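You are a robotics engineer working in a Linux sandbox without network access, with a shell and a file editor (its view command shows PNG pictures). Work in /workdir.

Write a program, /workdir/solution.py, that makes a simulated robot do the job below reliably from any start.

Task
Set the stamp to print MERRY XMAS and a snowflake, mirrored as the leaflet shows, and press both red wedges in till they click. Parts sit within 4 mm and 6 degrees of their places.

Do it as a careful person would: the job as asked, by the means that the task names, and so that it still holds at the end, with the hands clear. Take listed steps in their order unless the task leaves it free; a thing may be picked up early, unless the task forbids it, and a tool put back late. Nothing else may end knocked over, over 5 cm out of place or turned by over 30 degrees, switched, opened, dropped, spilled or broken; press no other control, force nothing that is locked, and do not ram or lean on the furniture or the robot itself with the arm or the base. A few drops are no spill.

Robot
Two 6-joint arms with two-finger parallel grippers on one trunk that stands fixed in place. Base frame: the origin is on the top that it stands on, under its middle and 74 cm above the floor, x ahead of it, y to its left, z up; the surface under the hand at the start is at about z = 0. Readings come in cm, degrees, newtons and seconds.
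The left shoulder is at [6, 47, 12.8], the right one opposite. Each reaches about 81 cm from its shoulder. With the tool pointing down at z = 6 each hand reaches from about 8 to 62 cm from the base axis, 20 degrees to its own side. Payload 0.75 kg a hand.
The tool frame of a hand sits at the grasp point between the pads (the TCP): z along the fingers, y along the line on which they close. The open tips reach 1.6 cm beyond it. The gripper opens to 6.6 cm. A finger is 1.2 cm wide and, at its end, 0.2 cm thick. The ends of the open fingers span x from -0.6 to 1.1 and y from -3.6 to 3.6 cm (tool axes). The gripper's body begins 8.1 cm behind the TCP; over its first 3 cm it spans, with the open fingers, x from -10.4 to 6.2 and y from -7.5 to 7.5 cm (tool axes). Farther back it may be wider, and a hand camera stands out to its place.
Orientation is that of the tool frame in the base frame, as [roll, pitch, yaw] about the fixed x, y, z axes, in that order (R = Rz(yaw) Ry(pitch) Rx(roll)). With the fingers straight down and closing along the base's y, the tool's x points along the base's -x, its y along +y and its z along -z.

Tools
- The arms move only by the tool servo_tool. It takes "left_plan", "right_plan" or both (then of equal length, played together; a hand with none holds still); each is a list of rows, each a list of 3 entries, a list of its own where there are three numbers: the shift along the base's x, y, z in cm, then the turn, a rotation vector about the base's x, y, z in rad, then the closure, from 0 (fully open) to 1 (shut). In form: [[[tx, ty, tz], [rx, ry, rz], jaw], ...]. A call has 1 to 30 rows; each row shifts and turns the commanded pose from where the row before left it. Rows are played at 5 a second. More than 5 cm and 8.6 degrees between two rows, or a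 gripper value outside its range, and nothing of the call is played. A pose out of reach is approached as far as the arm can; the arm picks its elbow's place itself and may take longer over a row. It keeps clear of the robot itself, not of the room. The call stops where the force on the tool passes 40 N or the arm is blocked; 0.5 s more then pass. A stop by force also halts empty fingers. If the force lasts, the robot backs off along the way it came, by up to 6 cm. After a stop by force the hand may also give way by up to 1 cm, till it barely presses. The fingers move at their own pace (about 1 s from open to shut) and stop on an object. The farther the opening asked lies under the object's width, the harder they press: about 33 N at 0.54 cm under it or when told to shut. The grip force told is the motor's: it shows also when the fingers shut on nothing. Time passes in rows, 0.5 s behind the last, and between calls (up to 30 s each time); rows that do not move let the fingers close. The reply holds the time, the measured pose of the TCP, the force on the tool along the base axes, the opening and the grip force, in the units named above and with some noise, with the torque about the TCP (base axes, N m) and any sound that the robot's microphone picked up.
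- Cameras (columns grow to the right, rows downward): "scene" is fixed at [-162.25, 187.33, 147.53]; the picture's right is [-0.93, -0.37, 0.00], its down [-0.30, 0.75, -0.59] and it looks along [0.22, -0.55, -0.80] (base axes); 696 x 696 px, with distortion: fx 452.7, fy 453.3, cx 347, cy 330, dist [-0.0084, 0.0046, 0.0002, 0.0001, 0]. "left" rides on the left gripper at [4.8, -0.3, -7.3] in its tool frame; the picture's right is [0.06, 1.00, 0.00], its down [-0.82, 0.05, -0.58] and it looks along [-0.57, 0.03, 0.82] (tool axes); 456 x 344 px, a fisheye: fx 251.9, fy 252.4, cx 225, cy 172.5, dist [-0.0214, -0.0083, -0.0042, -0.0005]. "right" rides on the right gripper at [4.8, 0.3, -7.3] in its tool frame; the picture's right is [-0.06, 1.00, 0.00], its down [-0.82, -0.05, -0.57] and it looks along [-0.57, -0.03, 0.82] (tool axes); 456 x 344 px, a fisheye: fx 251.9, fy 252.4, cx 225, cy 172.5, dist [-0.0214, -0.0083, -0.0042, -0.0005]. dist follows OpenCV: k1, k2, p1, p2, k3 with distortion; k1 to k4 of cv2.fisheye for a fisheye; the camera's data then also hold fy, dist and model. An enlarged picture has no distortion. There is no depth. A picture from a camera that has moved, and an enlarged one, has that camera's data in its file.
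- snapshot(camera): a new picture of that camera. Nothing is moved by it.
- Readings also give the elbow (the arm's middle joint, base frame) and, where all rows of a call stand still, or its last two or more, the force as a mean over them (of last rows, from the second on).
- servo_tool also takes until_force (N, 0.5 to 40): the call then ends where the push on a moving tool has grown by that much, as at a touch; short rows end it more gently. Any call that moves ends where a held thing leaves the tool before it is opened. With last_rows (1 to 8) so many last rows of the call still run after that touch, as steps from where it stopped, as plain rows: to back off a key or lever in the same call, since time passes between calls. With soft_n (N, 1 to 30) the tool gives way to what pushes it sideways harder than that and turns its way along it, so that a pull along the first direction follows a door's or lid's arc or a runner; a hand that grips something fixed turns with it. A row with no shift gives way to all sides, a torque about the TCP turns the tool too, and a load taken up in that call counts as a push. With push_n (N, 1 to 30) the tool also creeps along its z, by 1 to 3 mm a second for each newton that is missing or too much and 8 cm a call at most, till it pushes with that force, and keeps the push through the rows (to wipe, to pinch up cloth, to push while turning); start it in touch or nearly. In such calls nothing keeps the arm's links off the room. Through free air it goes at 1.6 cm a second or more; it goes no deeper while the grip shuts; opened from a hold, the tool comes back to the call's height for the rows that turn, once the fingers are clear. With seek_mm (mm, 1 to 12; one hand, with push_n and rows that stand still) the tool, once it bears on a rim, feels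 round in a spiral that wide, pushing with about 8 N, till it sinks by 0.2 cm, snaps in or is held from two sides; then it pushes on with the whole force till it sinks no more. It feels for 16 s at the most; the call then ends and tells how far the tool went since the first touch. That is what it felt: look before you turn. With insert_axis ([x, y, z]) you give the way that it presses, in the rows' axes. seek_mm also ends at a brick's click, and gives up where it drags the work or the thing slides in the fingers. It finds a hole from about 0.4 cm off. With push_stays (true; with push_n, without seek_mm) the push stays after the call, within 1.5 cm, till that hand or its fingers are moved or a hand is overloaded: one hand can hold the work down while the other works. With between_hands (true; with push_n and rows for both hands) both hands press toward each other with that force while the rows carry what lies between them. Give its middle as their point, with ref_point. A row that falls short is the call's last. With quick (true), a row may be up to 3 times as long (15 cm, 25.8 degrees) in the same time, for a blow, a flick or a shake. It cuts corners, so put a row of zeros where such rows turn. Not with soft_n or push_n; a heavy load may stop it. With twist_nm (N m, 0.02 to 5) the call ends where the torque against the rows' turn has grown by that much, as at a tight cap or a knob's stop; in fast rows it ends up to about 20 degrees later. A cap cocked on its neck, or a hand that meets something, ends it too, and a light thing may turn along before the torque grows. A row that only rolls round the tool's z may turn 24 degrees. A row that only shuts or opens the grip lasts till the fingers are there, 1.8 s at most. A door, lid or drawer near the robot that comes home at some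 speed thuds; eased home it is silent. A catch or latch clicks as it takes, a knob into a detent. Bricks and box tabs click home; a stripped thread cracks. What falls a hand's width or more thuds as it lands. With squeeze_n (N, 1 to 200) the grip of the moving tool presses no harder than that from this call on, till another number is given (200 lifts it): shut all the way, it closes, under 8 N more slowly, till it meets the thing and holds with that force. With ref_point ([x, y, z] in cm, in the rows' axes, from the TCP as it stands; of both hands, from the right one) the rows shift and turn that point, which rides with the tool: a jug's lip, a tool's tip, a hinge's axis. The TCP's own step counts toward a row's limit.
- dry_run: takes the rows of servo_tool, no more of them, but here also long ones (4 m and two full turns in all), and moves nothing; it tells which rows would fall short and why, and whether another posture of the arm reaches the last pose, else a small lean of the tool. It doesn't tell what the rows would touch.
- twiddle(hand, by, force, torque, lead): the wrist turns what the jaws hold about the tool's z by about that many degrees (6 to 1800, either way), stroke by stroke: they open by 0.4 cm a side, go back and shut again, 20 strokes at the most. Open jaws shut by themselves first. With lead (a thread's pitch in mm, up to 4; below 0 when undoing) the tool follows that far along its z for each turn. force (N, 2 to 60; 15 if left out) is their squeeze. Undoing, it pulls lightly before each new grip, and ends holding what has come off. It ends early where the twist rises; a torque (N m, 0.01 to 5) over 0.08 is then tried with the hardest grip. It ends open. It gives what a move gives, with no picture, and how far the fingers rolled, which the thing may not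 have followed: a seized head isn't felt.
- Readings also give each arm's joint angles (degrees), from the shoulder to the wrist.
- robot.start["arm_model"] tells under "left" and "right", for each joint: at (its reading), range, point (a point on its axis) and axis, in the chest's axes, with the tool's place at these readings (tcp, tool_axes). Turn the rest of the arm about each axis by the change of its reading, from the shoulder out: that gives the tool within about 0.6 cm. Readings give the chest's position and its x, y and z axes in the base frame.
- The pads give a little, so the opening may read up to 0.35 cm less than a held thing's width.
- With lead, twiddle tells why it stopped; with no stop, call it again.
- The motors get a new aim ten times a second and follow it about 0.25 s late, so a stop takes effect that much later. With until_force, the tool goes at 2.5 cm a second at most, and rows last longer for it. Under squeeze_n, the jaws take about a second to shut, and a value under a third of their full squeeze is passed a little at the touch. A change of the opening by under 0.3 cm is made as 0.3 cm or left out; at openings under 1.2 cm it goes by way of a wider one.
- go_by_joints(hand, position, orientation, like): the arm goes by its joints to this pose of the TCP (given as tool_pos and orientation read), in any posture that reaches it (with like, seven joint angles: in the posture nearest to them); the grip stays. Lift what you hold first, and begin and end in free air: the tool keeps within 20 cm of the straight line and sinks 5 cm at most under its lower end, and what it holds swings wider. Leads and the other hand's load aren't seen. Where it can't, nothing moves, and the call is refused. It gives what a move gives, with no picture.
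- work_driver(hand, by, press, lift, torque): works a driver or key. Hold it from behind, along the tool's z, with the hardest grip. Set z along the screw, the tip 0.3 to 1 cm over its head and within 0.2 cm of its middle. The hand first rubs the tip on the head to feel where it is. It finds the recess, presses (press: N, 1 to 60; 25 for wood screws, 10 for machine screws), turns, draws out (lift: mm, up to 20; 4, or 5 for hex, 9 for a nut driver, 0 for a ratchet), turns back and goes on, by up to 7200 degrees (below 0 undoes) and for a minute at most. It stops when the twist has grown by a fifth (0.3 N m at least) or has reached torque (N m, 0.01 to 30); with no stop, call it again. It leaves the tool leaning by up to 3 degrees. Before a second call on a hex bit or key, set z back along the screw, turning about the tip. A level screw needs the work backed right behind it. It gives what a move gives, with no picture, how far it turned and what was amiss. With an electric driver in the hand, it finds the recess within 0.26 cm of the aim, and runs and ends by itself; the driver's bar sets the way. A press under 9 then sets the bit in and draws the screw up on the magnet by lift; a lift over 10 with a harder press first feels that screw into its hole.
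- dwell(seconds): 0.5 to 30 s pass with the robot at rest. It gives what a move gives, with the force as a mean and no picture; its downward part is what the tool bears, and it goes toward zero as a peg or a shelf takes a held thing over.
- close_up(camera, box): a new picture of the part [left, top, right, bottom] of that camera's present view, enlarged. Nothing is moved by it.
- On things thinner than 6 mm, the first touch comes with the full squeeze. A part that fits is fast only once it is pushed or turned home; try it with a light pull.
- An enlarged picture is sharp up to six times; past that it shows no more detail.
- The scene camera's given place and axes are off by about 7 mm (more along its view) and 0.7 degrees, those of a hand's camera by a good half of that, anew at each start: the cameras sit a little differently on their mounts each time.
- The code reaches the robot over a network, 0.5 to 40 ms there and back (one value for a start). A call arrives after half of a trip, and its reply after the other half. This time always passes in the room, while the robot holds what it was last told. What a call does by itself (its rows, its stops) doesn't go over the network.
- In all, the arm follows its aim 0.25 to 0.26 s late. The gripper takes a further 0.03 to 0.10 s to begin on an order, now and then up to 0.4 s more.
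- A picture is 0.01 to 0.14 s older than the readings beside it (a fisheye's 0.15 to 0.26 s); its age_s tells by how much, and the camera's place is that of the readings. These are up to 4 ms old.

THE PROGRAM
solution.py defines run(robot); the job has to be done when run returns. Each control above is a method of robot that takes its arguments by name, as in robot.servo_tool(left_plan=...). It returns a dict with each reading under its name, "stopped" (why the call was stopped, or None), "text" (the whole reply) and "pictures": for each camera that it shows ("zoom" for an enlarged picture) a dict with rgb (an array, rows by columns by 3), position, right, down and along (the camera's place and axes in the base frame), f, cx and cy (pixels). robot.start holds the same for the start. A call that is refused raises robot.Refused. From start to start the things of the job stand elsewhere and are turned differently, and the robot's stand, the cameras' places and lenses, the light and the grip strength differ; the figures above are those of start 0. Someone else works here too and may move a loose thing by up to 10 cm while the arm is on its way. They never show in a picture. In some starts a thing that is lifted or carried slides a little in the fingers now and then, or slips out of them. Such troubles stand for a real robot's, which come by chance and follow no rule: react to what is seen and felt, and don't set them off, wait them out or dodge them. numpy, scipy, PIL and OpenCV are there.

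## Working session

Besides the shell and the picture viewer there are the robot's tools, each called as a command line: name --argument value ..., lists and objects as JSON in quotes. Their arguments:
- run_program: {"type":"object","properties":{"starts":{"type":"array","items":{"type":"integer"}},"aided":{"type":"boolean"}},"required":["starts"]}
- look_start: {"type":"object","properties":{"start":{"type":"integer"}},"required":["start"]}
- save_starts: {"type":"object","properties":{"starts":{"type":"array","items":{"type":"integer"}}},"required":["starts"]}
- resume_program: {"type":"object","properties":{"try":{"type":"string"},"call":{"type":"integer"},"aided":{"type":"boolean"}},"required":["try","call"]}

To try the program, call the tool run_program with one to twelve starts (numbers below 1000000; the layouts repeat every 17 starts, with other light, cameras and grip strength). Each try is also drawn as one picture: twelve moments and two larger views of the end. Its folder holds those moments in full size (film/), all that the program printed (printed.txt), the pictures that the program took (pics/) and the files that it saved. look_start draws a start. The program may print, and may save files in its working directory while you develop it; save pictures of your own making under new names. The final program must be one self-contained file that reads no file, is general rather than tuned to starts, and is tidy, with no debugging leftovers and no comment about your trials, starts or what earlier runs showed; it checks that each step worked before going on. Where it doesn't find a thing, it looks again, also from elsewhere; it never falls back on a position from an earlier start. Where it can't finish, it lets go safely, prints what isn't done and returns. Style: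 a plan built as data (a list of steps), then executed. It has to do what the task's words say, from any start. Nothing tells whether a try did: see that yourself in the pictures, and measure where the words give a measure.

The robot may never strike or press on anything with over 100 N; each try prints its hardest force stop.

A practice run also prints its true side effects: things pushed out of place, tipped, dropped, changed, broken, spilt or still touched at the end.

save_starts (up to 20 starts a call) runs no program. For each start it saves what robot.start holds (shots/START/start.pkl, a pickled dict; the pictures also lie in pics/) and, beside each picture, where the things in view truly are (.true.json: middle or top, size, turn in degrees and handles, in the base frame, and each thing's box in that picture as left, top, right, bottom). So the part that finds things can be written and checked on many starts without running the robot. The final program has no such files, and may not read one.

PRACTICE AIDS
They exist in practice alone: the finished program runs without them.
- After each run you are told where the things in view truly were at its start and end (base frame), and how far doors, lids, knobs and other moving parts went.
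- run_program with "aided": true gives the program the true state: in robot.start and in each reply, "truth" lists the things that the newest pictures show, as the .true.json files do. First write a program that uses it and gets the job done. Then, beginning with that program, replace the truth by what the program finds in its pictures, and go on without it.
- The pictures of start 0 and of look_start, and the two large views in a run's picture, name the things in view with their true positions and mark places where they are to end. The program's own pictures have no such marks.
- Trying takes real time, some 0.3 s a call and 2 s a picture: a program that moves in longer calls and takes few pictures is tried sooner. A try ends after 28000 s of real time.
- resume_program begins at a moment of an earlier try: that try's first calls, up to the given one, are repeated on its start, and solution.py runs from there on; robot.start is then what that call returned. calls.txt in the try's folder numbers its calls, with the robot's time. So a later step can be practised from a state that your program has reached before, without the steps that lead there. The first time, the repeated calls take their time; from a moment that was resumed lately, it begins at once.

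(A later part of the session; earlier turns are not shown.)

```bash
cd /workdir && sed -n 1,420p solution.py
```

```text
"""Sets a stamp to print MERRY XMAS and a snowflake, and locks both rows with the red wedges."""
import itertools
from collections import Counter, namedtuple
from copy import copy
from functools import partial

import cv2
import numpy as np
from numpy.lib.stride_tricks import sliding_window_view
from scipy.ndimage import gaussian_filter1d
from scipy.optimize import least_squares
from scipy.signal import detrend
from scipy.spatial import ConvexHull
from scipy.spatial.transform import Rotation

BLOCK_SIZE, BODY_SIZE = (1.58, 1.98, 2.5), (1.58, 1.98, 2.3)
BODY_TOP, PAD_TOP, FACE_HEIGHT, PAD_HALF = 2.2, 2.28, 2.4, (0.74, 0.945)
WEDGE_SIZE = (1.4, 2.0, 2.0)
HOLDER_SIZE, HOLDER_TOP, FLOOR = (11.8, 8.6, 1.6), 1.6, 0.6
ROW_Y = (2.2, -2.2)
WEDGE = "wedge"
LINES = ("MERRY", "XMAS*")          # as the holder's rows print them; * is the snowflake
ROWS = [(*line, WEDGE) for line in LINES]
SIGNS = [sign for row in ROWS for sign in row]
FIRST_X, WEDGE_X = 3.95, -3.99      # where along a row its first block and its wedge sit


# ---------------------------------------------------------------- poses

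inv = np.linalg.inv
norm = np.linalg.norm


def pose_of(rotation=np.eye(3), position=(0, 0, 0)):
    pose = np.eye(4)
    pose[:3, :3], pose[:3, 3] = rotation, position
    return pose


def shift(x, y, z):
    return pose_of(position=(x, y, z))


def raised(pose, by):
    return shift(0, 0, by) @ pose


def turn(axis, degrees):
    return pose_of(Rotation.from_euler(axis, degrees, degrees=True).as_matrix())


def small_move(step):
    """The pose given by a shift and a rotation vector."""
    return pose_of(Rotation.from_rotvec(step[3:]).as_matrix(), step[:3])


def move_of(pose):
    """The inverse of small_move."""
    return np.r_[pose[:3, 3], Rotation.from_matrix(pose[:3, :3]).as_rotvec()]


def gap_between(pose, goal):
    """Shift and rotation vector, in the outer frame's axes, from pose to goal."""
    return np.r_[goal[:3, 3] - pose[:3, 3], Rotation.from_matrix(goal[:3, :3] @ pose[:3, :3].T).as_rotvec()]


def is_like(pose, other):
    gap = gap_between(pose, other)
    return norm(gap[:2]) < 3 and norm(gap[3:]) < 0.08


def apply(pose, points):
    return np.asarray(points, float) @ pose[:3, :3].T + pose[:3, 3]


def from_axes(axes, position):
    """A pose from three roughly orthonormal axes."""
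    left, _, right = np.linalg.svd(np.array(axes, float).T)
    return pose_of(left @ right, position)


def unit(vectors):
    return vectors / (norm(vectors, axis=-1, keepdims=True) + 1e-12)


def yaw_of(pose):
    return np.degrees(np.arctan2(pose[1, 0], pose[0, 0]))


def tilt_of(pose):
    return np.degrees(np.arccos(np.clip(pose[2, 2], -1, 1)))


def on_table(x, y, yaw):
    return shift(x, y, 0) @ turn("z", yaw)


def levelled(pose):
    return on_table(pose[0, 3], pose[1, 3], yaw_of(pose))


def wrapped(degrees, period=360):
    return (degrees + period / 2) % period - period / 2


# ---------------------------------------------------------------- pictures

class Lens:
    """The optics that took a picture."""

    def __init__(self, picture):
        self.f = picture["f"]
        self.scale = np.array([self.f, picture.get("fy", self.f)])
        self.centre = np.array([picture["cx"], picture["cy"]])
        self.size = np.array(picture["rgb"].shape[1::-1])
        self.dist = picture["dist"] if picture.get("model") == "fisheye" else None

    def project(self, points):
        """Pixels of points given in the camera's frame."""
        if self.dist is None:
            flat = points[..., :2] / np.maximum(points[..., 2:], 1e-3)
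        else:
            radius = norm(points[..., :2], axis=-1, keepdims=True) + 1e-9
            angle = np.minimum(np.arctan2(radius, points[..., 2:]), 1.35)
            flat = points[..., :2] / radius * angle * (1 + sum(k * angle ** (2 * i + 2) for i, k in enumerate(self.dist)))
        return flat * self.scale + self.centre


class View:
    """One picture of the hand camera, its colours balanced on the table. Places are given in the base frame."""

    def __init__(self, picture, balance, camera, fingers):
        self.lens, self.camera, self.fingers = Lens(picture), camera, fingers
        self.eye, self.to_camera = camera[:3, 3], inv(camera)
        self.rgb = cv2.GaussianBlur(picture["rgb"].astype(np.float32), (0, 0), 0.7) * np.float32(balance)

    def project(self, points):
        return self.lens.project(apply(self.to_camera, points))

    def per_cm(self, points):
        return self.lens.f / np.median(norm(points - self.eye, axis=-1))

    def shows(self, points, solids=(), margin=5):
        """Which points are in the picture, and hidden neither by the fingers nor by these convex solids."""
        pixels = self.project(points)
        shown = np.all((pixels > margin) & (pixels < self.lens.size - 1 - margin), -1)
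        for corners in (*self.fingers, *solids):
            planes = ConvexHull(corners).equations
            rate = (points - self.eye) @ planes[:, :3].T + 1e-12
            share = -(planes[:, :3] @ self.eye + planes[:, 3]) / rate
            shown &= np.where(rate < 0, share, 0).max(-1) >= np.where(rate > 0, share, 1).min(-1)
        return shown

    def sample(self, pixels):
        maps = np.float32(pixels).reshape(len(pixels), -1, 2)
        return cv2.remap(self.rgb, maps, None, cv2.INTER_LINEAR).reshape(pixels.shape[:-1] + (3,))

    def plan_view(self, frame, half, per_cm):
        """The picture redrawn on the x-y plane of a frame, rows along y, and the place of each of its pixels."""
        ticks = np.arange(-round(half * per_cm), round(half * per_cm) + 1) / per_cm
        x, y = np.meshgrid(ticks, ticks)
        points = apply(frame, np.stack([x, y, 0 * x], -1))
        return self.sample(self.project(points)), points


def table_balance(picture):
    """Colour gains that make the table a neutral mid grey."""
    rgb = picture["rgb"][5:110, 60:-60].reshape(-1, 3).astype(float)
    return 110 / np.median(rgb, 0)


def is_red(rgb):
    return (rgb[..., 0] > 1.75 * rgb[..., 1] + 6) & (rgb[..., 1] < 1.35 * rgb[..., 2] + 8)


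def is_wood(rgb):
    """The colours of a block: its wooden body and its salmon pad."""
    return (rgb[..., 0] > 1.38 * rgb[..., 2] + 4) & ~is_red(rgb)


def is_grey(rgb):
    return (rgb[..., 1] > 42) & (abs(rgb[..., 0] - rgb[..., 2]) < 0.2 * rgb[..., 1] + 3)


# An edge is sought in one mix of the colours, which falls on leaving the known side of the edge.
# Edges of the holder's grey top may rise or fall; there the first one from the inside counts.
GREY, RED, PAD, WOOD = range(4)
EDGE_MIX = np.array([[0.3, 0.4, 0.3], [1, -0.5, -0.5], [1, 0, 0], [1, 0, -1]])
EDGE_STRENGTH = np.array([2.0, 2.0, 3.5, 1.5])


def edge_table(points, tangents, outward, kind):
    """Edge samples as rows: point, tangent, direction out of the known side, kind."""
    points = np.asarray(points, float)
    rest = [np.broadcast_to(a, points.shape) for a in (tangents, outward)]
    return np.c_[points, rest[0], rest[1], np.full(len(points), kind)]


def moved_edges(pose, edges):
    return np.c_[apply(pose, edges[:, :3]), edges[:, 3:6] @ pose[:3, :3].T, edges[:, 6:9] @ pose[:3, :3].T, edges[:, 9]]


def find_edges(view, pose, edges, reach):
    """Where the picture shows each edge sample: pixel, normal, and whether it was found."""
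    points = apply(pose, edges[:, :3])
    pixels, per_cm = view.project(points), view.per_cm(points)
    tangent = unit(view.project(apply(pose, edges[:, :3] + 0.01 * edges[:, 3:6])) - pixels)
    normal = tangent[:, ::-1] * [-1, 1]
    outward = view.project(apply(pose, edges[:, :3] + 0.01 * edges[:, 6:9])) - pixels
    normal *= np.sign((normal * outward).sum(1))[:, None]
    span = max(2.0, round(reach * per_cm))
    across = np.arange(-span - 3, span + 3.1, 0.5)
    along = np.linspace(-1, 1, 5) * np.clip(0.04 * per_cm, 1, 3)
    profile = view.sample(pixels[:, None, None] + normal[:, None, None] * across[:, None, None]
                          + tangent[:, None, None] * along[:, None]).mean(2)
    kind = edges[:, 9].astype(int)
    fall = -gaussian_filter1d((profile * EDGE_MIX[kind][:, None]).sum(2), 1.5, axis=1, order=1, mode="nearest") * 2
    fall[kind == GREY] = abs(fall[kind == GREY])
    inner = fall[:, 5:-5]
    peaks = (inner >= fall[:, 4:-6]) & (inner > fall[:, 6:-4]) & (inner > EDGE_STRENGTH[kind][:, None])
    strength = np.where(peaks, inner, 0)
    first = (strength > 0.3 * strength.max(1, keepdims=True)).argmax(1)
    best = np.where(kind == GREY, first, strength.argmax(1)) + 5
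    rows = np.arange(len(edges))
    before, peak, after = (fall[rows, best + i] for i in (-1, 0, 1))
    offset = across[best] + 0.25 * (before - after) / np.minimum(before - 2 * peak + after, -1e-6)
    inside, outside = profile[rows, best - 5], profile[rows, best + 5]
    warmth_falls = outside[:, 0] - outside[:, 2] < 0.6 * (inside[:, 0] - inside[:, 2])
    colour_fits = np.choose(kind, [is_grey(inside) & ~is_wood(outside), is_red(inside),
                                   inside[:, 0] > np.maximum(1.25 * inside[:, 2], 1.5 * outside[:, 0]),
                                   is_wood(inside) & warmth_falls])
    return pixels + normal * offset[:, None], normal, peaks.any(1) & colour_fits


Fit = namedtuple("Fit", "pose spread support found")
NUDGE = 1e-4
NUDGES = [small_move(NUDGE * step) for step in np.eye(6)]


def fit_pose(view, guess, edges_from, slack, reaches, solids=()):
    """Fits a model's pose to the edges in a picture.

    edges_from(eye) gives the model's edges as seen from a point of its frame; slack holds the standard deviations
    (cm, rad) of the guess in its own axes. The result tells the pose, its standard deviations, and the share and
    the number of the edge samples in sight that were found.
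    """
    pose, failed = guess, Fit(guess, np.array(slack), 0.0, 0)
    prior = np.diag(1 / np.asarray(slack, float) ** 2)
    for reach in reaches:
        edges = edges_from(apply(inv(pose), view.eye))
        edges = edges[view.shows(apply(pose, edges[:, :3]), solids)]
        if len(edges) < 8:
            return failed
        found, normal, good = find_edges(view, pose, edges, reach)
        points, found, normal = edges[good, :3], found[good], normal[good]
        if len(points) < 8:
            return failed
        per_cm = view.per_cm(apply(pose, points))
        scale = max(reach / 4, 0.5 / per_cm)

        def misses(at):
            return ((view.project(apply(at, points)) - found) * normal).sum(1) / per_cm

        for _ in range(3):
            miss = misses(pose)
            slope = np.stack([(misses(pose @ nudge) - miss) / NUDGE for nudge in NUDGES], 1)
            weight = 1 / (1 + (miss / scale) ** 2) ** 2 / (0.02 ** 2 + (1 / per_cm) ** 2)
            information = slope.T @ (slope * weight[:, None]) + prior
            pose = pose @ small_move(-np.linalg.solve(information, slope.T @ (weight * miss)
                                                      + prior @ move_of(inv(guess) @ pose)))
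    close = (abs(misses(pose)) < 0.02 + 0.8 / per_cm).sum()
    return Fit(pose, np.sqrt(np.diag(inv(information))), close / len(edges), close)


def best_fit(fits):
    return max(fits, key=lambda fit: fit.support * fit.found)


def first_good(fits, support):
    """The first fit with that support, or else the best."""
    poor = []
    for fit in fits:
        if fit.support >= support:
            return fit
        poor.append(fit)
    return best_fit(poor)


# ---------------------------------------------------------------- shapes of the parts

def rectangle_edges(x0, x1, y0, y1, z, kind, known_inside=True, spacing=0.3):
    corners = np.array([[x0, y0, z], [x1, y0, z], [x1, y1, z], [x0, y1, z]], float)
    sides = []
    for start, end in zip(corners, np.roll(corners, -1, 0)):
        length, tangent = norm(end - start), unit(end - start)
        inset = min(0.45, 0.3 * length) if length > 3 else 0.15
        at = np.linspace(inset, length - inset, max(int(length / spacing), 9 if length > 1 else 2))
        outward = np.cross(tangent, [0, 0, 1]) * (1 if known_inside else -1)
        sides.append(edge_table(start + at[:, None] * tangent, tangent, outward, kind))
    return np.vstack(sides)


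def box_outline(half, radius, centre, eye, kind, grazing=0.0):
    """The outline of a box with rounded edges as seen from eye, without the faces seen at a slope under grazing."""
    core, eye = np.array(half) - radius, eye - centre
    beyond = core + grazing * (abs(eye) - core).max()
    sides = []
    for axis, sign_a, sign_b in itertools.product(range(3), (1, -1), (1, -1)):
        a, b = (axis + 1) % 3, (axis + 2) % 3
        if (sign_a * eye[a] > beyond[a]) != (sign_b * eye[b] > beyond[b]):
            points = np.zeros((12, 3))
            points[:, axis] = np.linspace(-0.85, 0.85, 12) * core[axis]
            points[:, a], points[:, b] = sign_a * core[a], sign_b * core[b]
            outward = unit(np.cross(np.eye(3)[axis], points[0] - eye))
            outward *= np.sign(outward @ points[0])
            sides.append(edge_table(points + radius * outward + centre, np.eye(3)[axis], outward, kind))
    return np.vstack(sides)


def box_corners(pose, size, margin=0.0):
    """The corners of a box whose frame lies under its middle."""
    signs = np.array(list(itertools.product((-1, 1), repeat=3)))
    return apply(pose, signs * (np.array(size) / 2 + margin) + [0, 0, size[2] / 2])


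def snowflake_lines():
    lines = []
    for angle in np.radians(90 + 60 * np.arange(6)):
        def heading(by):
            return np.array([np.cos(angle + by), np.sin(angle + by)])
        lines.append([(0, 0), 0.635 * heading(0)])
        for root, length in ((0.253, 0.19), (0.43, 0.138)):
            fork = root * heading(0)
            lines.append([fork + length * heading(0.8), fork, fork + length * heading(-0.8)])
    return lines


class Glyph:
    """The raised, mirrored sign on a block, drawn in round-ended strokes."""

    def __init__(self, lines, half_width=0.124, reversible=False):
        self.strokes = np.array([pair for line in lines for pair in zip(line, line[1:])], float)
        self.half_width, self.reversible = half_width, reversible
        points, normals = [], []
        for start, end in self.strokes:
            tangent = unit(end - start)
            side = tangent[::-1] * [-1, 1]
            rim = [(start + at * tangent, sign * side)
                   for at in np.arange(0.04, norm(end - start), 0.09) for sign in (1, -1)]
            rim += [(tip, sign * tangent * np.cos(a) + side * np.sin(a))
                    for tip, sign in ((start, -1), (end, 1)) for a in (-0.8, 0, 0.8)]
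            points += [point + half_width * normal for point, normal in rim]
            normals += [normal for _, normal in rim]
        points, normals = np.array(points), np.array(normals)
        free = self.distance(points + 0.09 * normals) > 0.08
        self.rim, self.normals = points[free], normals[free]

    def distance(self, points):
        start, run = self.strokes[:, 0], self.strokes[:, 1] - self.strokes[:, 0]
        share = np.clip(((points[:, None] - start) * run).sum(2) / (run * run).sum(1), 0, 1)
        return norm(points[:, None] - start - share[..., None] * run, axis=2).min(1) - self.half_width

    def edges(self, eye):
        """The sign's outline against the pad: the foot of the walls that face the eye, the top of the others."""
        facing = ((eye[:2] - self.rim) * self.normals).sum(1) > 0
        points = np.c_[self.rim, np.where(facing, PAD_TOP, BLOCK_SIZE[2])]
        normals = np.c_[self.normals, np.zeros(len(points))]
        beside = points + 0.06 * normals
        sight = (eye - beside) / (eye - beside)[:, 2:]
        backdrop = beside - sight * (beside[:, 2:] - PAD_TOP)
        clear = np.all(abs(backdrop[:, :2]) < PAD_HALF, 1)
        for height in np.linspace(0, BLOCK_SIZE[2] - PAD_TOP, 3):
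            clear &= self.distance((backdrop + height * sight)[:, :2]) > 0.03
        return edge_table(points, np.cross(normals, [0, 0, 1]), -normals, PAD)[clear]


GLYPHS = {
    "M": Glyph([[(-0.5, -0.69), (-0.5, 0.69), (0, -0.2), (0.5, 0.69), (0.5, -0.69)]]),
    "E": Glyph([[(-0.395, 0.69), (0.395, 0.69), (0.395, -0.69), (-0.395, -0.69)], [(0.395, 0), (-0.245, 0)]]),
    "R": Glyph([[(0.395, -0.69), (0.395, 0.69), (-0.18, 0.69), (-0.395, 0.48), (-0.395, 0.185), (-0.18, -0.025),
                 (0.395, -0.025)], [(-0.05, -0.025), (-0.435, -0.69)]]),
    "Y": Glyph([[(-0.495, 0.69), (0, 0), (0.495, 0.69)], [(0, 0), (0, -0.69)]]),
    "X": Glyph([[(-0.445, -0.69), (0.445, 0.69)], [(-0.445, 0.69), (0.445, -0.69)]], reversible=True),
    "A": Glyph([[(-0.5, -0.69), (0, 0.69), (0.5, -0.69)], [(-0.345, -0.255), (0.345, -0.255)]]),
    "S": Glyph([[(-0.385, 0.5), (-0.19, 0.69), (0.19, 0.69), (0.385, 0.5), (0.385, 0.275), (0.27, 0.125), (-0.27, -0.125),
                 (-0.385, -0.275), (-0.385, -0.5), (-0.19, -0.69), (0.19, -0.69), (0.385, -0.5)]], reversible=True),
    "*": Glyph(snowflake_lines(), half_width=0.045, reversible=True),
}


def turns_alike(sign):
    """The turns of a block at which its sign looks the same though its body does not."""
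    return (0, 60, 120) if sign == "*" else (0,)


def block_edges(sign, eye):
    """A block's edges in its own frame: origin under its middle, the sign upright along y."""
    half = np.array([*BLOCK_SIZE[:2], BODY_TOP]) / 2
    body = box_outline(half, 0.06, np.array([0, 0, half[2]]), eye, WOOD)
    pad = rectangle_edges(-PAD_HALF[0], PAD_HALF[0], -PAD_HALF[1], PAD_HALF[1], PAD_TOP, WOOD)
    sight = eye - pad[:, :3]
    overhangs = -(sight * pad[:, 6:9]).sum(1) > 0.4 * sight[:, 2]
    return np.vstack([GLYPHS[sign].edges(eye), body[body[:, 2] < BODY_TOP - 0.15], pad[overhangs]])


def plain_box_edges(size, kind, eye, grazing=0.0):
    half = np.array(size) / 2
    return box_outline(half, 0.13 if kind == RED else 0.06, np.array([0, 0, half[2]]), eye, kind, grazing)


HOLDER_EDGES = np.vstack(
    [rectangle_edges(-5.907, 5.907, -4.305, 4.305, HOLDER_TOP, GREY, spacing=0.45),
     rectangle_edges(-5.657, -5.257, -3.3, 3.3, HOLDER_TOP, RED)]
    + [rectangle_edges(-4.93, 4.93, y - 1.185, y + 1.185, HOLDER_TOP, GREY, known_inside=False) for y in ROW_Y])
PAD_EDGES = np.vstack([edge_table([(-3.456, y + d, FLOOR) for d in np.linspace(-0.7, 0.7, 8)], (0, 1, 0), (1, 0, 0), RED)
                       for y in ROW_Y])


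def slot_of(row, column):
    """The place of a part in the holder's frame."""
```

run_program --starts '[300,301,302,303,304,305,306,307,308]'

```text
start 300: the program ran to its end; ended at 738 s after 664 calls; force stops 0; side effects: none; picture: runs/038_start300/film.png
truly, at the start (base frame, cm): type holder middle [30.6, -16.5, 0.8], turned 84.0 degrees; letter m block middle [33.0, -2.1, 1.3], turned 133.0 degrees; letter e block middle [41.1, -15.0, 1.3], turned -127.0 degrees; letter r block middle [24.3, -31.7, 1.3], turned 140.0 degrees; letter r block middle [34.3, -30.7, 1.3], turned -43.0 degrees; letter y block middle [16.7, -18.1, 1.3], turned -172.0 degrees; letter x block middle [16.6, -7.2, 1.3], turned -19.0 degrees; letter m block middle [39.7, -34.2, 1.3], turned 136.0 degrees; letter a block middle [38.4, -1.6, 1.3], turned 64.0 degrees; letter s block middle [28.3, -2.7, 1.3], turned 69.0 degrees; snowflake block middle [23.9, -26.6, 1.3], turned 133.0 degrees; red wedge middle [28.1, -45.7, 0.7], turned 114.0 degrees; gold joy topper middle [25.5, 9.0, 2.5], turned -90.0 degrees; thick burgundy tag middle [40.5, 5.7, 2.3], turned -90.0 degrees; burgundy trimmings board middle [34.0, 9.0, 1.1], turned -90.0 degrees; gold jewel middle [33.0, 13.0, 2.5], turned -90.0 degrees
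truly, at the end (base frame, cm): type holder middle [30.5, -16.4, 0.8], turned 84.0 degrees; letter m block middle [33.0, -14.3, 1.9], turned 84.0 degrees; letter e block middle [28.6, -13.8, 1.9], turned 84.0 degrees; letter r block middle [28.4, -15.4, 1.9], turned 84.0 degrees; letter r block middle [28.3, -17.0, 1.9], turned 84.0 degrees; letter y block middle [28.1, -18.5, 1.9], turned 84.0 degrees; letter x block middle [33.1, -12.7, 1.9], turned -96.0 degrees; letter m block middle [28.8, -12.2, 1.9], turned 84.0 degrees; letter a block middle [32.9, -15.9, 1.9], turned 84.0 degrees; letter s block middle [32.7, -17.4, 1.9], turned 84.0 degrees; snowflake block middle [32.5, -19.0, 1.9], turned 84.0 degrees; red wedge middle [27.9, -20.2, 1.7], turned 84.0 degrees; red wedge middle [32.3, -20.7, 1.7], turned -96.0 degrees; rainbow trimmings board middle [34.0, 46.0, 1.1], turned -90.0 degrees; thick rainbow tag middle [40.5, 49.3, 2.3], turned -90.0 degrees; stamp leaflet middle [57.3, -32.1, 13.3], turned -89.0 degrees
The stamp is set and locked.

start 301: the program ran to its end; ended at 866 s after 735 calls; force stops 0; side effects: none; picture: runs/038_start301/film.png
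truly, at the start (base frame, cm): type holder middle [32.2, -37.0, 0.8], turned -97.0 degrees; letter m block middle [34.6, -8.7, 1.3], turned 119.0 degrees; letter e block middle [20.3, -12.7, 1.3], turned -127.0 degrees; letter r block middle [23.6, -6.7, 1.3], turned 8.0 degrees; letter r block middle [36.0, -22.1, 1.3], turned 10.0 degrees; letter y block middle [45.0, -39.9, 1.3], turned -25.0 degrees; letter x block middle [40.9, -21.1, 1.3], turned 69.0 degrees; letter m block middle [40.9, -41.4, 1.3], turned -159.0 degrees; letter a block middle [47.9, -30.0, 1.3], turned 134.0 degrees; letter s block middle [19.3, -30.7, 1.3], turned 47.0 degrees; snowflake block middle [39.6, -27.6, 1.3], turned 22.0 degrees; red wedge middle [30.9, -22.5, 0.7], turned 91.0 degrees; red wedge middle [32.6, -2.2, 0.7], turned -64.0 degrees; thick rainbow tag middle [40.5, 49.3, 2.3], turned -90.0 degrees; rainbow trimmings board middle [34.0, 46.0, 1.1], turned -90.0 degrees; sample card middle [43.5, 27.5, 0.5], turned -90.0 degrees
truly, at the end (base frame, cm): type holder middle [32.2, -37.0, 0.8], turned -97.0 degrees; letter m block middle [29.7, -39.1, 1.9], turned -97.0 degrees; letter e block middle [34.1, -39.6, 1.9], turned -97.0 degrees; letter r block middle [34.4, -36.5, 1.9], turned -97.0 degrees; letter r block middle [34.3, -38.1, 1.9], turned -97.0 degrees; letter y block middle [34.6, -34.9, 1.9], turned -97.0 degrees; letter x block middle [29.5, -40.7, 1.9], turned -97.0 degrees; letter m block middle [33.9, -41.2, 1.9], turned -97.0 degrees; letter a block middle [29.9, -37.5, 1.9], turned -97.0 degrees; letter s block middle [30.1, -36.0, 1.9], turned -97.0 degrees; snowflake block middle [30.3, -34.4, 1.9], turned -97.0 degrees; red wedge middle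 [34.9, -33.2, 1.7], turned -96.0 degrees; red wedge middle [30.5, -32.7, 1.7], turned -97.0 degrees; thick rainbow tag middle [40.5, 49.3, 2.3], turned -90.0 degrees; rainbow trimmings board middle [34.0, 46.0, 1.1], turned -90.0 degrees; sample card middle [43.5, 27.5, 0.5], turned -90.0 degrees
The stamp is set and locked.

start 302: the program ran to its end; ended at 763 s after 707 calls; force stops 0; side effects: none; picture: runs/038_start302/film.png
truly, at the start (base frame, cm): type holder middle [32.4, -33.6, 0.8], turned 60.0 degrees; letter m block middle [21.0, -20.1, 1.3], turned 111.0 degrees; letter e block middle [43.9, -10.3, 1.3], turned 146.0 degrees; letter r block middle [26.9, -11.5, 1.3], turned 96.0 degrees; letter r block middle [31.8, -45.2, 1.3], turned -164.0 degrees; letter y block middle [34.6, -11.1, 1.3], turned 30.0 degrees; letter x block middle [28.7, -19.0, 1.3], turned -59.0 degrees; letter m block middle [46.5, -21.4, 1.3], turned -85.0 degrees; letter a block middle [37.8, -15.3, 1.3], turned -69.0 degrees; letter s block middle [8.3, -6.4, 1.3], turned 158.0 degrees; red wedge middle [43.8, -16.0, 0.7], turned -179.0 degrees; red wedge middle [21.0, -38.0, 0.7], turned -82.0 degrees; thick rainbow tag middle [40.5, 49.3, 2.3], turned -90.0 degrees; rainbow trimmings board middle [34.0, 46.0, 1.1], turned -90.0 degrees; sample card middle [43.5, 27.5, 0.5], turned -90.0 degrees; joy tag leaflet middle [62.6, 27.5, 13.3], turned -90.0 degrees
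truly, at the end (base frame, cm): type holder middle [32.5, -33.6, 0.8], turned 60.0 degrees; letter m block middle [32.6, -29.1, 1.9], turned 60.0 degrees; letter e block middle [31.8, -30.4, 1.9], turned 60.0 degrees; letter r block middle [30.2, -33.2, 1.9], turned 60.0 degrees; letter r block middle [31.0, -31.8, 1.9], turned 60.0 degrees; letter y block middle [29.3, -34.6, 1.9], turned 60.0 degrees; letter x block middle [36.4, -31.3, 1.9], turned -120.0 degrees; letter m block middle [35.6, -32.6, 1.9], turned 60.0 degrees; letter a block middle [34.8, -34.0, 1.9], turned 60.0 degrees; letter s block middle [34.0, -35.4, 1.9], turned -120.0 degrees; snowflake block middle [33.2, -36.7, 1.9], turned -120.0 degrees; red wedge middle [32.3, -38.2, 1.7], turned -121.0 degrees; red wedge middle [28.5, -36.0, 1.7], turned -120.0 degrees; thick rainbow tag middle [40.5, 49.3, 2.3], turned -90.0 degrees; rainbow trimmings board middle [34.0, 46.0, 1.1], turned -90.0 degrees; sample card middle [43.5, 27.5, 0.5], turned -90.0 degrees
The stamp is set and locked.

start 303: the program ran to its end; ended at 788 s after 744 calls; force stops 0; side effects: none; picture: runs/038_start303/film.png
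truly, at the start (base frame, cm): type holder middle [28.6, -26.2, 0.8], turned 100.0 degrees; letter m block middle [44.0, -14.6, 1.3], turned -22.0 degrees; letter e block middle [46.2, -22.7, 1.3], turned 58.0 degrees; letter r block middle [24.7, -9.4, 1.3], turned 104.0 degrees; letter r block middle [44.6, -33.9, 1.3], turned -146.0 degrees; letter y block middle [22.8, -36.2, 1.3], turned 56.0 degrees; letter x block middle [25.8, -15.6, 1.3], turned 118.0 degrees; letter m block middle [14.5, -35.0, 1.3], turned 171.0 degrees; letter a block middle [38.9, -9.6, 1.3], turned -179.0 degrees; letter s block middle [39.4, -19.4, 1.3], turned -77.0 degrees; snowflake block middle [30.7, -38.3, 1.3], turned 59.0 degrees; red wedge middle [41.7, -26.0, 0.7], turned 174.0 degrees; red wedge middle [21.2, -13.5, 0.7], turned 144.0 degrees; thick rainbow tag middle [40.5, 49.3, 2.3], turned -90.0 degrees; rainbow trimmings board middle [34.0, 46.0, 1.1], turned -90.0 degrees; sample card middle [43.5, 27.5, 0.5], turned -90.0 degrees
truly, at the end (base frame, cm): type holder middle [28.6, -26.3, 0.8], turned 100.0 degrees; letter m block middle [30.4, -23.5, 1.9], turned 100.0 degrees; letter e block middle [26.0, -24.2, 1.9], turned 100.0 degrees; letter r block middle [26.6, -27.4, 1.9], turned 100.0 degrees; letter r block middle [26.3, -25.8, 1.9], turned 100.0 degrees; letter y block middle [26.8, -28.9, 1.9], turned 100.0 degrees; letter x block middle [30.1, -22.0, 1.9], turned 100.0 degrees; letter m block middle [25.8, -22.7, 1.9], turned 100.0 degrees; letter a block middle [30.6, -25.1, 1.9], turned 100.0 degrees; letter s block middle [30.9, -26.6, 1.9], turned -80.0 degrees; snowflake block middle [31.2, -28.2, 1.9], turned 99.0 degrees; red wedge middle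 [27.1, -30.6, 1.7], turned 100.0 degrees; red wedge middle [31.4, -29.9, 1.7], turned 100.0 degrees; thick rainbow tag middle [40.5, 49.3, 2.3], turned -90.0 degrees; rainbow trimmings board middle [34.0, 46.0, 1.1], turned -90.0 degrees; sample card middle [43.5, 27.5, 0.5], turned -90.0 degrees
The stamp is set and locked.

start 304: the program ran to its end; ended at 842 s after 818 calls; force stops 0; side effects: none; picture: runs/038_start304/film.png
truly, at the start (base frame, cm): type holder middle [12.8, -6.7, 0.8], turned 86.0 degrees; letter m block middle [32.9, -4.9, 1.3], turned -9.0 degrees; letter e block middle [32.5, -13.8, 1.3], turned 151.0 degrees; letter r block middle [42.2, -17.6, 1.3], turned 30.0 degrees; letter r block middle [46.2, -25.6, 1.3], turned -57.0 degrees; letter y block middle [29.0, -22.9, 1.3], turned -63.0 degrees; letter x block middle [37.2, -18.0, 1.3], turned -67.0 degrees; letter m block middle [21.9, -24.3, 1.3], turned 162.0 degrees; letter a block middle [39.1, -32.8, 1.3], turned 82.0 degrees; letter s block middle [34.5, -28.7, 1.3], turned -106.0 degrees; snowflake block middle [34.0, -42.1, 1.3], turned -142.0 degrees; red wedge middle [27.2, -35.1, 0.7], turned -124.0 degrees; thick rainbow tag middle [40.5, 49.3, 2.3], turned -90.0 degrees; rainbow trimmings board middle [34.0, 46.0, 1.1], turned -90.0 degrees; sample card middle [43.5, 27.5, 0.5], turned -90.0 degrees; joy tag leaflet middle [62.6, 27.5, 13.3], turned -90.0 degrees
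truly, at the end (base frame, cm): type holder middle [16.0, -8.3, 0.8], turned 103.0 degrees; letter m block middle [17.6, -5.4, 1.9], turned 103.0 degrees; letter e block middle [13.3, -6.5, 1.9], turned 103.0 degrees; letter r block middle [14.0, -9.5, 1.9], turned 103.0 degrees; letter r block middle [13.6, -8.0, 1.9], turned 103.0 degrees; letter y block middle [14.4, -11.1, 1.9], turned 103.0 degrees; letter x block middle [17.2, -3.9, 1.9], turned -77.0 degrees; letter m block middle [12.9, -4.9, 1.9], turned 103.0 degrees; letter a block middle [17.9, -7.0, 1.9], turned 103.0 degrees; letter s block middle [18.3, -8.5, 1.9], turned -77.0 degrees; snowflake block middle [18.7, -10.1, 1.9], turned -76.0 degrees; red wedge middle [19.1, -11.7, 1.7], turned -77.0 degrees; red wedge middle [14.8, -12.7, 1.7], turned -76.0 degrees; thick rainbow tag middle [40.5, 49.3, 2.3], turned -90.0 degrees; rainbow trimmings board middle [34.0, 46.0, 1.1], turned -90.0 degrees; sample card middle [43.5, 27.5, 0.5], turned -90.0 degrees
The stamp is set and locked.

start 305: the program ran to its end; ended at 796 s after 715 calls; force stops 0; side effects: none; picture: runs/038_start305/film.png
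truly, at the start (base frame, cm): type holder middle [10.3, -19.9, 0.8], turned 179.0 degrees; letter m block middle [41.5, -47.6, 1.3], turned -71.0 degrees; letter e block middle [32.2, -3.5, 1.3], turned -52.0 degrees; letter r block middle [34.1, -21.1, 1.3], turned -161.0 degrees; letter r block middle [29.4, -42.2, 1.3], turned 88.0 degrees; letter y block middle [34.1, -35.0, 1.3], turned -112.0 degrees; letter a block middle [27.4, -10.9, 1.3], turned -3.0 degrees; letter s block middle [22.1, -40.1, 1.3], turned -140.0 degrees; snowflake block middle [19.7, -28.5, 1.3], turned 147.0 degrees; red wedge middle [28.5, -19.0, 0.7], turned -141.0 degrees; red wedge middle [39.1, -30.9, 0.7], turned -50.0 degrees; thick rainbow tag middle [40.5, 49.3, 2.3], turned -90.0 degrees; rainbow trimmings board middle [34.0, 46.0, 1.1], turned -90.0 degrees; sample card middle [43.5, 27.5, 0.5], turned -90.0 degrees; joy tag leaflet middle [62.6, 27.5, 13.3], turned -90.0 degrees; gold jewel middle [38.5, 13.0, 2.5], turned -90.0 degrees
truly, at the end (base frame, cm): type holder middle [10.3, -19.9, 0.8], turned 179.0 degrees; letter m block middle [7.9, -17.7, 1.9], turned 179.0 degrees; letter e block middle [7.8, -22.1, 1.9], turned 179.0 degrees; letter r block middle [9.4, -22.1, 1.9], turned 179.0 degrees; letter r block middle [11.0, -22.2, 1.9], turned 179.0 degrees; letter y block middle [12.6, -22.2, 1.9], turned 179.0 degrees; letter x block middle [6.3, -17.7, 1.9], turned -1.0 degrees; letter m block middle [6.3, -22.1, 1.9], turned 179.0 degrees; letter a block middle [9.5, -17.8, 1.9], turned 179.0 degrees; letter s block middle [11.1, -17.8, 1.9], turned -1.0 degrees; snowflake block middle [12.7, -17.8, 1.9], turned 179.0 degrees; red wedge middle [14.3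, -22.2, 1.7], turned -1.0 degrees; red wedge middle [14.4, -17.8, 1.7], turned -1.0 degrees; thick rainbow tag middle [40.5, 49.3, 2.3], turned -90.0 degrees; rainbow trimmings board middle [34.0, 46.0, 1.1], turned -90.0 degrees; sample card middle [43.5, 27.5, 0.5], turned -90.0 degrees
The stamp is set and locked.

start 306: the program ran to its end; ended at 951 s after 885 calls; force stops 0; side effects: none; picture: runs/038_start306/film.png
truly, at the start (base frame, cm): type holder middle [18.3, -33.8, 0.8], turned -12.0 degrees; letter m block middle [39.5, -6.2, 1.3], turned 153.0 degrees; letter e block middle [36.5, -27.0, 1.3], turned 42.0 degrees; letter r block middle [41.6, -21.0, 1.3], turned 64.0 degrees; letter r block middle [28.0, -26.9, 1.3], turned -83.0 degrees; letter y block middle [25.6, -11.9, 1.3], turned 2.0 degrees; letter x block middle [12.1, -10.0, 1.3], turned 98.0 degrees; letter m block middle [24.4, -22.5, 1.3], turned 136.0 degrees; letter a block middle [28.6, -21.5, 1.3], turned -16.0 degrees; letter s block middle [35.7, -19.7, 1.3], turned 29.0 degrees; snowflake block middle [23.2, -50.4, 1.3], turned 142.0 degrees; red wedge middle [23.4, -42.6, 0.7], turned 118.0 degrees; red wedge middle [46.9, -18.3, 0.7], turned 160.0 degrees; thick rainbow tag middle [40.5, 49.3, 2.3], turned -90.0 degrees; rainbow trimmings board middle [34.0, 46.0, 1.1], turned -90.0 degrees; sample card middle [43.5, 27.5, 0.5], turned -90.0 degrees
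truly, at the end (base frame, cm): type holder middle [20.2, -30.5, 0.8], turned -30.0 degrees; letter m block middle [21.1, -33.6, 1.9], turned -30.0 degrees; letter e block middle [23.4, -29.8, 1.9], turned -30.0 degrees; letter r block middle [20.6, -28.2, 1.9], turned -30.0 degrees; letter r block middle [22.0, -29.0, 1.9], turned -30.0 degrees; letter y block middle [19.2, -27.4, 1.9], turned -30.0 degrees; letter x block middle [22.5, -34.4, 1.9], turned -30.0 degrees; letter m block middle [24.7, -30.6, 1.9], turned -30.0 degrees; letter a block middle [19.8, -32.8, 1.9], turned -30.0 degrees; letter s block middle [18.4, -32.0, 1.9], turned -30.0 degrees; snowflake block middle [17.0, -31.2, 1.9], turned -30.0 degrees; red wedge middle [17.8, -26.5, 1.7], turned -30.0 degrees; red wedge middle [15.6, -30.3, 1.7], turned -30.0 degrees; thick rainbow tag middle [40.5, 49.3, 2.3], turned -90.0 degrees; rainbow trimmings board middle [34.0, 46.0, 1.1], turned -90.0 degrees; sample card middle [43.5, 27.5, 0.5], turned -90.0 degrees
While setting the wedge in row 1: a part is not where it was.
The stamp is set and locked.

start 307: the program ran to its end; ended at 1114 s after 690 calls; force stops 0; side effects: greeting leaflet is still touched; picture: runs/038_start307/film.png
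truly, at the start (base frame, cm): type holder middle [38.0, -21.6, 0.8], turned 1.0 degrees; letter m block middle [24.6, -9.4, 1.3], turned -174.0 degrees; letter e block middle [32.1, -13.2, 1.3], turned -124.0 degrees; letter r block middle [27.5, -2.5, 1.3], turned -5.0 degrees; letter r block middle [24.1, -23.6, 1.3], turned -174.0 degrees; letter y block middle [29.5, -54.3, 1.3], turned 107.0 degrees; letter x block middle [26.3, -30.0, 1.3], turned -68.0 degrees; letter m block middle [25.2, -34.2, 1.3], turned -68.0 degrees; letter a block middle [35.4, -40.4, 1.3], turned -159.0 degrees; letter s block middle [44.5, -4.5, 1.3], turned -74.0 degrees; snowflake block middle [35.9, -35.4, 1.3], turned -66.0 degrees; red wedge middle [40.6, -30.6, 0.7], turned 28.0 degrees; red wedge middle [18.4, -33.6, 0.7], turned 105.0 degrees; thick rainbow tag middle [40.5, 49.3, 2.3], turned -90.0 degrees; rainbow trimmings board middle [34.0, 46.0, 1.1], turned -90.0 degrees; sample card middle [43.5, 27.5, 0.5], turned -90.0 degrees
truly, at the end (base frame, cm): type holder middle [38.0, -21.6, 0.8], turned 1.0 degrees; letter m block middle [40.5, -23.7, 1.9], turned 1.0 degrees; letter e block middle [40.3, -19.4, 1.9], turned 1.0 degrees; letter r block middle [37.2, -19.4, 1.9], turned 1.0 degrees; letter r block middle [38.8, -19.4, 1.9], turned 1.0 degrees; letter y block middle [35.6, -19.4, 1.9], turned 1.0 degrees; letter x block middle [42.0, -23.7, 1.9], turned -179.0 degrees; letter m block middle [41.9, -19.3, 1.9], turned 1.0 degrees; letter a block middle [38.9, -23.8, 1.9], turned 1.0 degrees; letter s block middle [37.3, -23.8, 1.9], turned -179.0 degrees; snowflake block middle [35.7, -23.9, 1.9], turned -178.0 degrees; red wedge middle [39.7,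 -33.2, 1.0], turned -32.0 degrees; stamp leaflet middle [62.9, -26.0, 13.3], turned -84.0 degrees; thick rainbow tag middle [40.5, 49.3, 2.3], turned -90.0 degrees; rainbow trimmings board middle [34.0, 46.0, 1.1], turned -90.0 degrees; sample card middle [43.5, 27.5, 0.5], turned -90.0 degrees
While setting M in row 1: a part is not where it was.
While setting the wedge in row 2: there is no clear way.
While setting the wedge in row 2: the holder is nowhere to be seen.
While setting the wedge in row 2: the holder is nowhere to be seen.
While setting the wedge in row 2: the holder is nowhere to be seen.
While setting the wedge in row 2: the holder is nowhere to be seen.
While setting the wedge in row 2: the holder is nowhere to be seen.
While setting the wedge in row 2: the holder is nowhere to be seen.
While taking the hand away: there is no clear way.
While taking the hand away: the holder is nowhere to be seen.
While taking the hand away: the holder is nowhere to be seen.
While taking the hand away: the holder is nowhere to be seen.
While taking the hand away: the holder is nowhere to be seen.
While taking the hand away: the holder is nowhere to be seen.
While taking the hand away: the holder is nowhere to be seen.
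Not done: setting the wedge in row 2; pressing the wedge in row 2 till it clicks; checking the stamp; taking the hand away.

start 308: the program ran to its end; ended at 838 s after 717 calls; force stops 0; side effects: none; picture: runs/038_start308/film.png
truly, at the start (base frame, cm): type holder middle [33.9, -16.8, 0.8], turned 164.0 degrees; letter m block middle [29.3, -36.7, 1.3], turned 98.0 degrees; letter e block middle [21.9, -36.3, 1.3], turned 22.0 degrees; letter r block middle [48.3, -2.1, 1.3], turned 15.0 degrees; letter r block middle [42.3, -6.5, 1.3], turned 160.0 degrees; letter y block middle [43.2, -25.6, 1.3], turned -67.0 degrees; letter x block middle [22.5, -6.2, 1.3], turned -117.0 degrees; letter m block middle [29.1, -46.6, 1.3], turned 16.0 degrees; letter a block middle [35.0, -5.5, 1.3], turned 176.0 degrees; letter s block middle [16.7, -16.1, 1.3], turned -148.0 degrees; snowflake block middle [20.4, -22.0, 1.3], turned 55.0 degrees; red wedge middle [23.4, -32.0, 0.7], turned 14.0 degrees; red wedge middle [46.6, -15.9, 0.7], turned 82.0 degrees; gold joy topper middle [25.5, 9.0, 2.5], turned -90.0 degrees; burgundy trimmings board middle [34.0, 9.0, 1.1], turned -90.0 degrees; thick burgundy tag middle [40.5, 5.7, 2.3], turned -90.0 degrees
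truly, at the end (base frame, cm): type holder middle [33.8, -16.8, 0.8], turned 163.0 degrees; letter m block middle [29.4, -17.8, 1.9], turned 163.0 degrees; letter e block middle [30.9, -18.2, 1.9], turned 163.0 degrees; letter r block middle [33.9, -19.1, 1.9], turned 163.0 degrees; letter r block middle [32.4, -18.7, 1.9], turned 163.0 degrees; letter y block middle [35.5, -19.6, 1.9], turned 164.0 degrees; letter x block middle [30.7, -13.5, 1.9], turned -17.0 degrees; letter m block middle [32.2, -14.0, 1.9], turned 163.0 degrees; letter a block middle [33.7, -14.4, 1.9], turned 163.0 degrees; letter s block middle [35.2, -14.9, 1.9], turned -17.0 degrees; snowflake block middle [36.7, -15.4, 1.9], turned 163.0 degrees; red wedge middle [37.1, -20.1, 1.7], turned -16.0 degrees; red wedge middle [38.3, -15.8, 1.7], turned -17.0 degrees; rainbow trimmings board middle [34.0, 46.0, 1.1], turned -90.0 degrees; thick rainbow tag middle [40.5, 49.3, 2.3], turned -90.0 degrees; sample card middle [43.5, 27.5, 0.5], turned -90.0 degrees
The stamp is set and locked.
```

View /workdir/runs/038_start307/film.png

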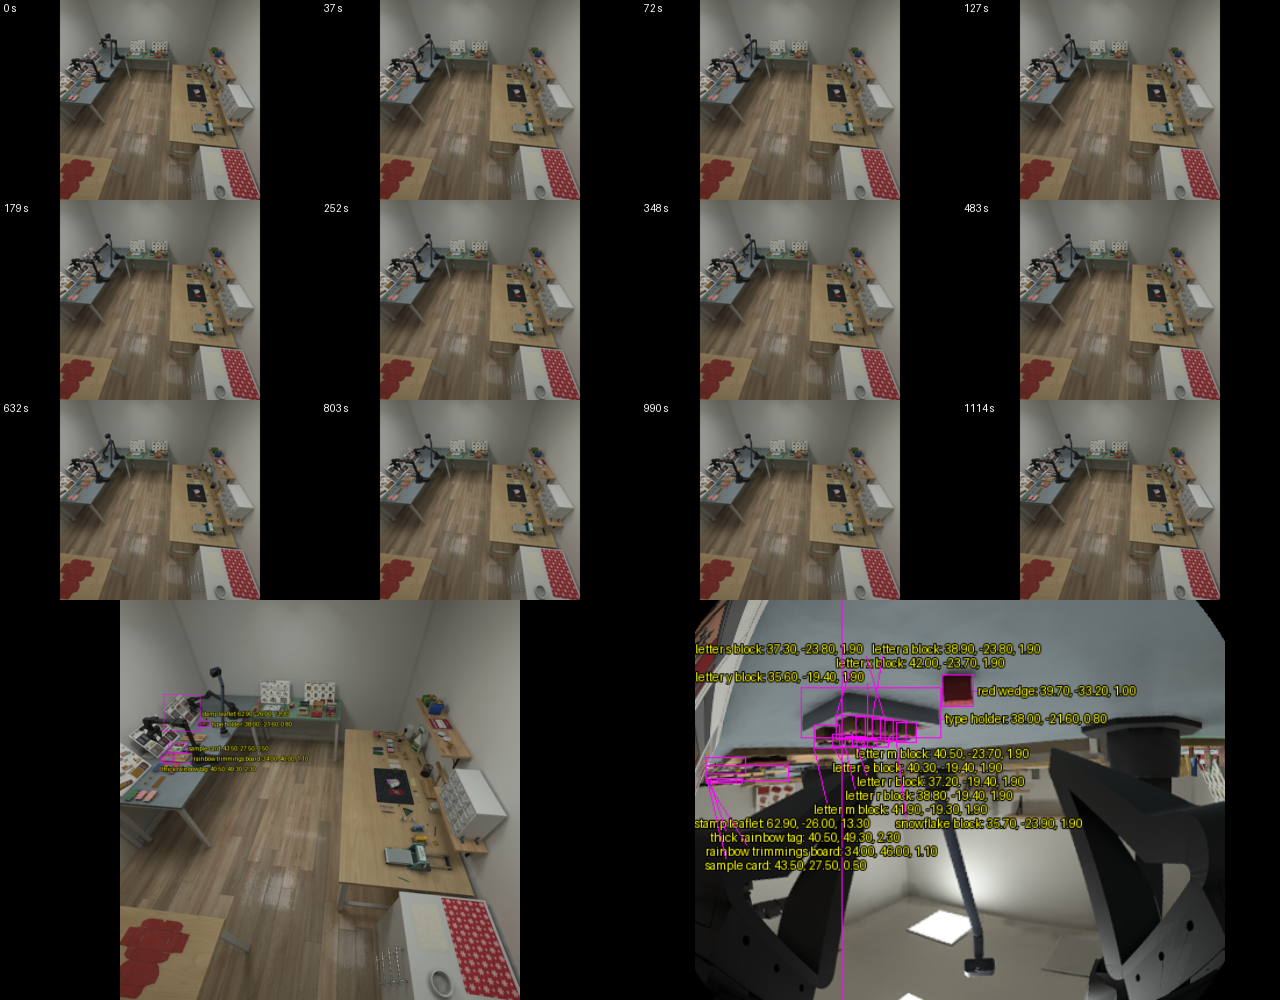

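```bash
cd /workdir/runs/038_start307 && ls; ls pics | tail -20; wc -l calls.txt; cut -c1-220 calls.txt | sed -n 575,640p
```

```text
calls.txt
film
film.png
pics
printed.txt
solution.py
667_zoom.json
667_zoom.png
670_zoom.json
670_zoom.png
672_zoom.json
672_zoom.png
688_zoom.json
688_zoom.png
693_zoom.json
693_zoom.png
698_zoom.json
698_zoom.png
701_zoom.json
701_zoom.png
704_zoom.json
704_zoom.png
707_zoom.json
707_zoom.png
709_zoom.json
709_zoom.png
690 calls.txt
575 636.6 s servo_tool
576 638.3 s servo_tool
577 638.3 s close_up
578 638.4 s dry_run
579 643.1 s servo_tool
580 643.2 s close_up
581 643.3 s close_up
582 644.9 s servo_tool
583 644.9 s close_up
584 646.5 s servo_tool
585 646.5 s close_up
586 648.1 s servo_tool
587 648.1 s close_up
588 649.7 s servo_tool
589 649.7 s close_up
590 651.1 s servo_tool
591 652.4 s servo_tool
592 653.8 s servo_tool
593 655.1 s servo_tool
594 656.4 s servo_tool
595 657.8 s servo_tool
596 658.9 s servo_tool
597 660.0 s servo_tool
598 661.3 s servo_tool
599 663.0 s servo_tool
600 663.1 s close_up
601 664.7 s servo_tool
602 664.7 s dry_run
603 667.5 s servo_tool
604 667.5 s close_up
605 667.6 s dry_run
606 672.0 s servo_tool
607 673.5 s servo_tool
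608 673.5 s close_up
609 675.1 s servo_tool
610 676.6 s servo_tool
611 676.6 s close_up
612 678.2 s servo_tool
613 679.7 s servo_tool
614 679.7 s close_up
615 681.1 s servo_tool
616 682.8 s servo_tool
617 682.9 s close_up
618 682.9 s dry_run
619 685.3 s servo_tool
620 685.3 s close_up
621 686.9 s servo_tool
622 686.9 s close_up
623 688.5 s servo_tool
624 689.8 s servo_tool
625 691.1 s servo_tool
626 692.5 s servo_tool
627 693.8 s servo_tool
628 695.1 s servo_tool
629 696.4 s servo_tool
630 697.6 s servo_tool
631 698.7 s servo_tool
632 700.0 s servo_tool
633 701.8 s servo_tool
634 703.3 s servo_tool
635 703.3 s dry_run
636 705.4 s servo_tool
637 705.5 s close_up
638 705.6 s dry_run
639 712.2 s servo_tool
640 715.1 s servo_tool
```

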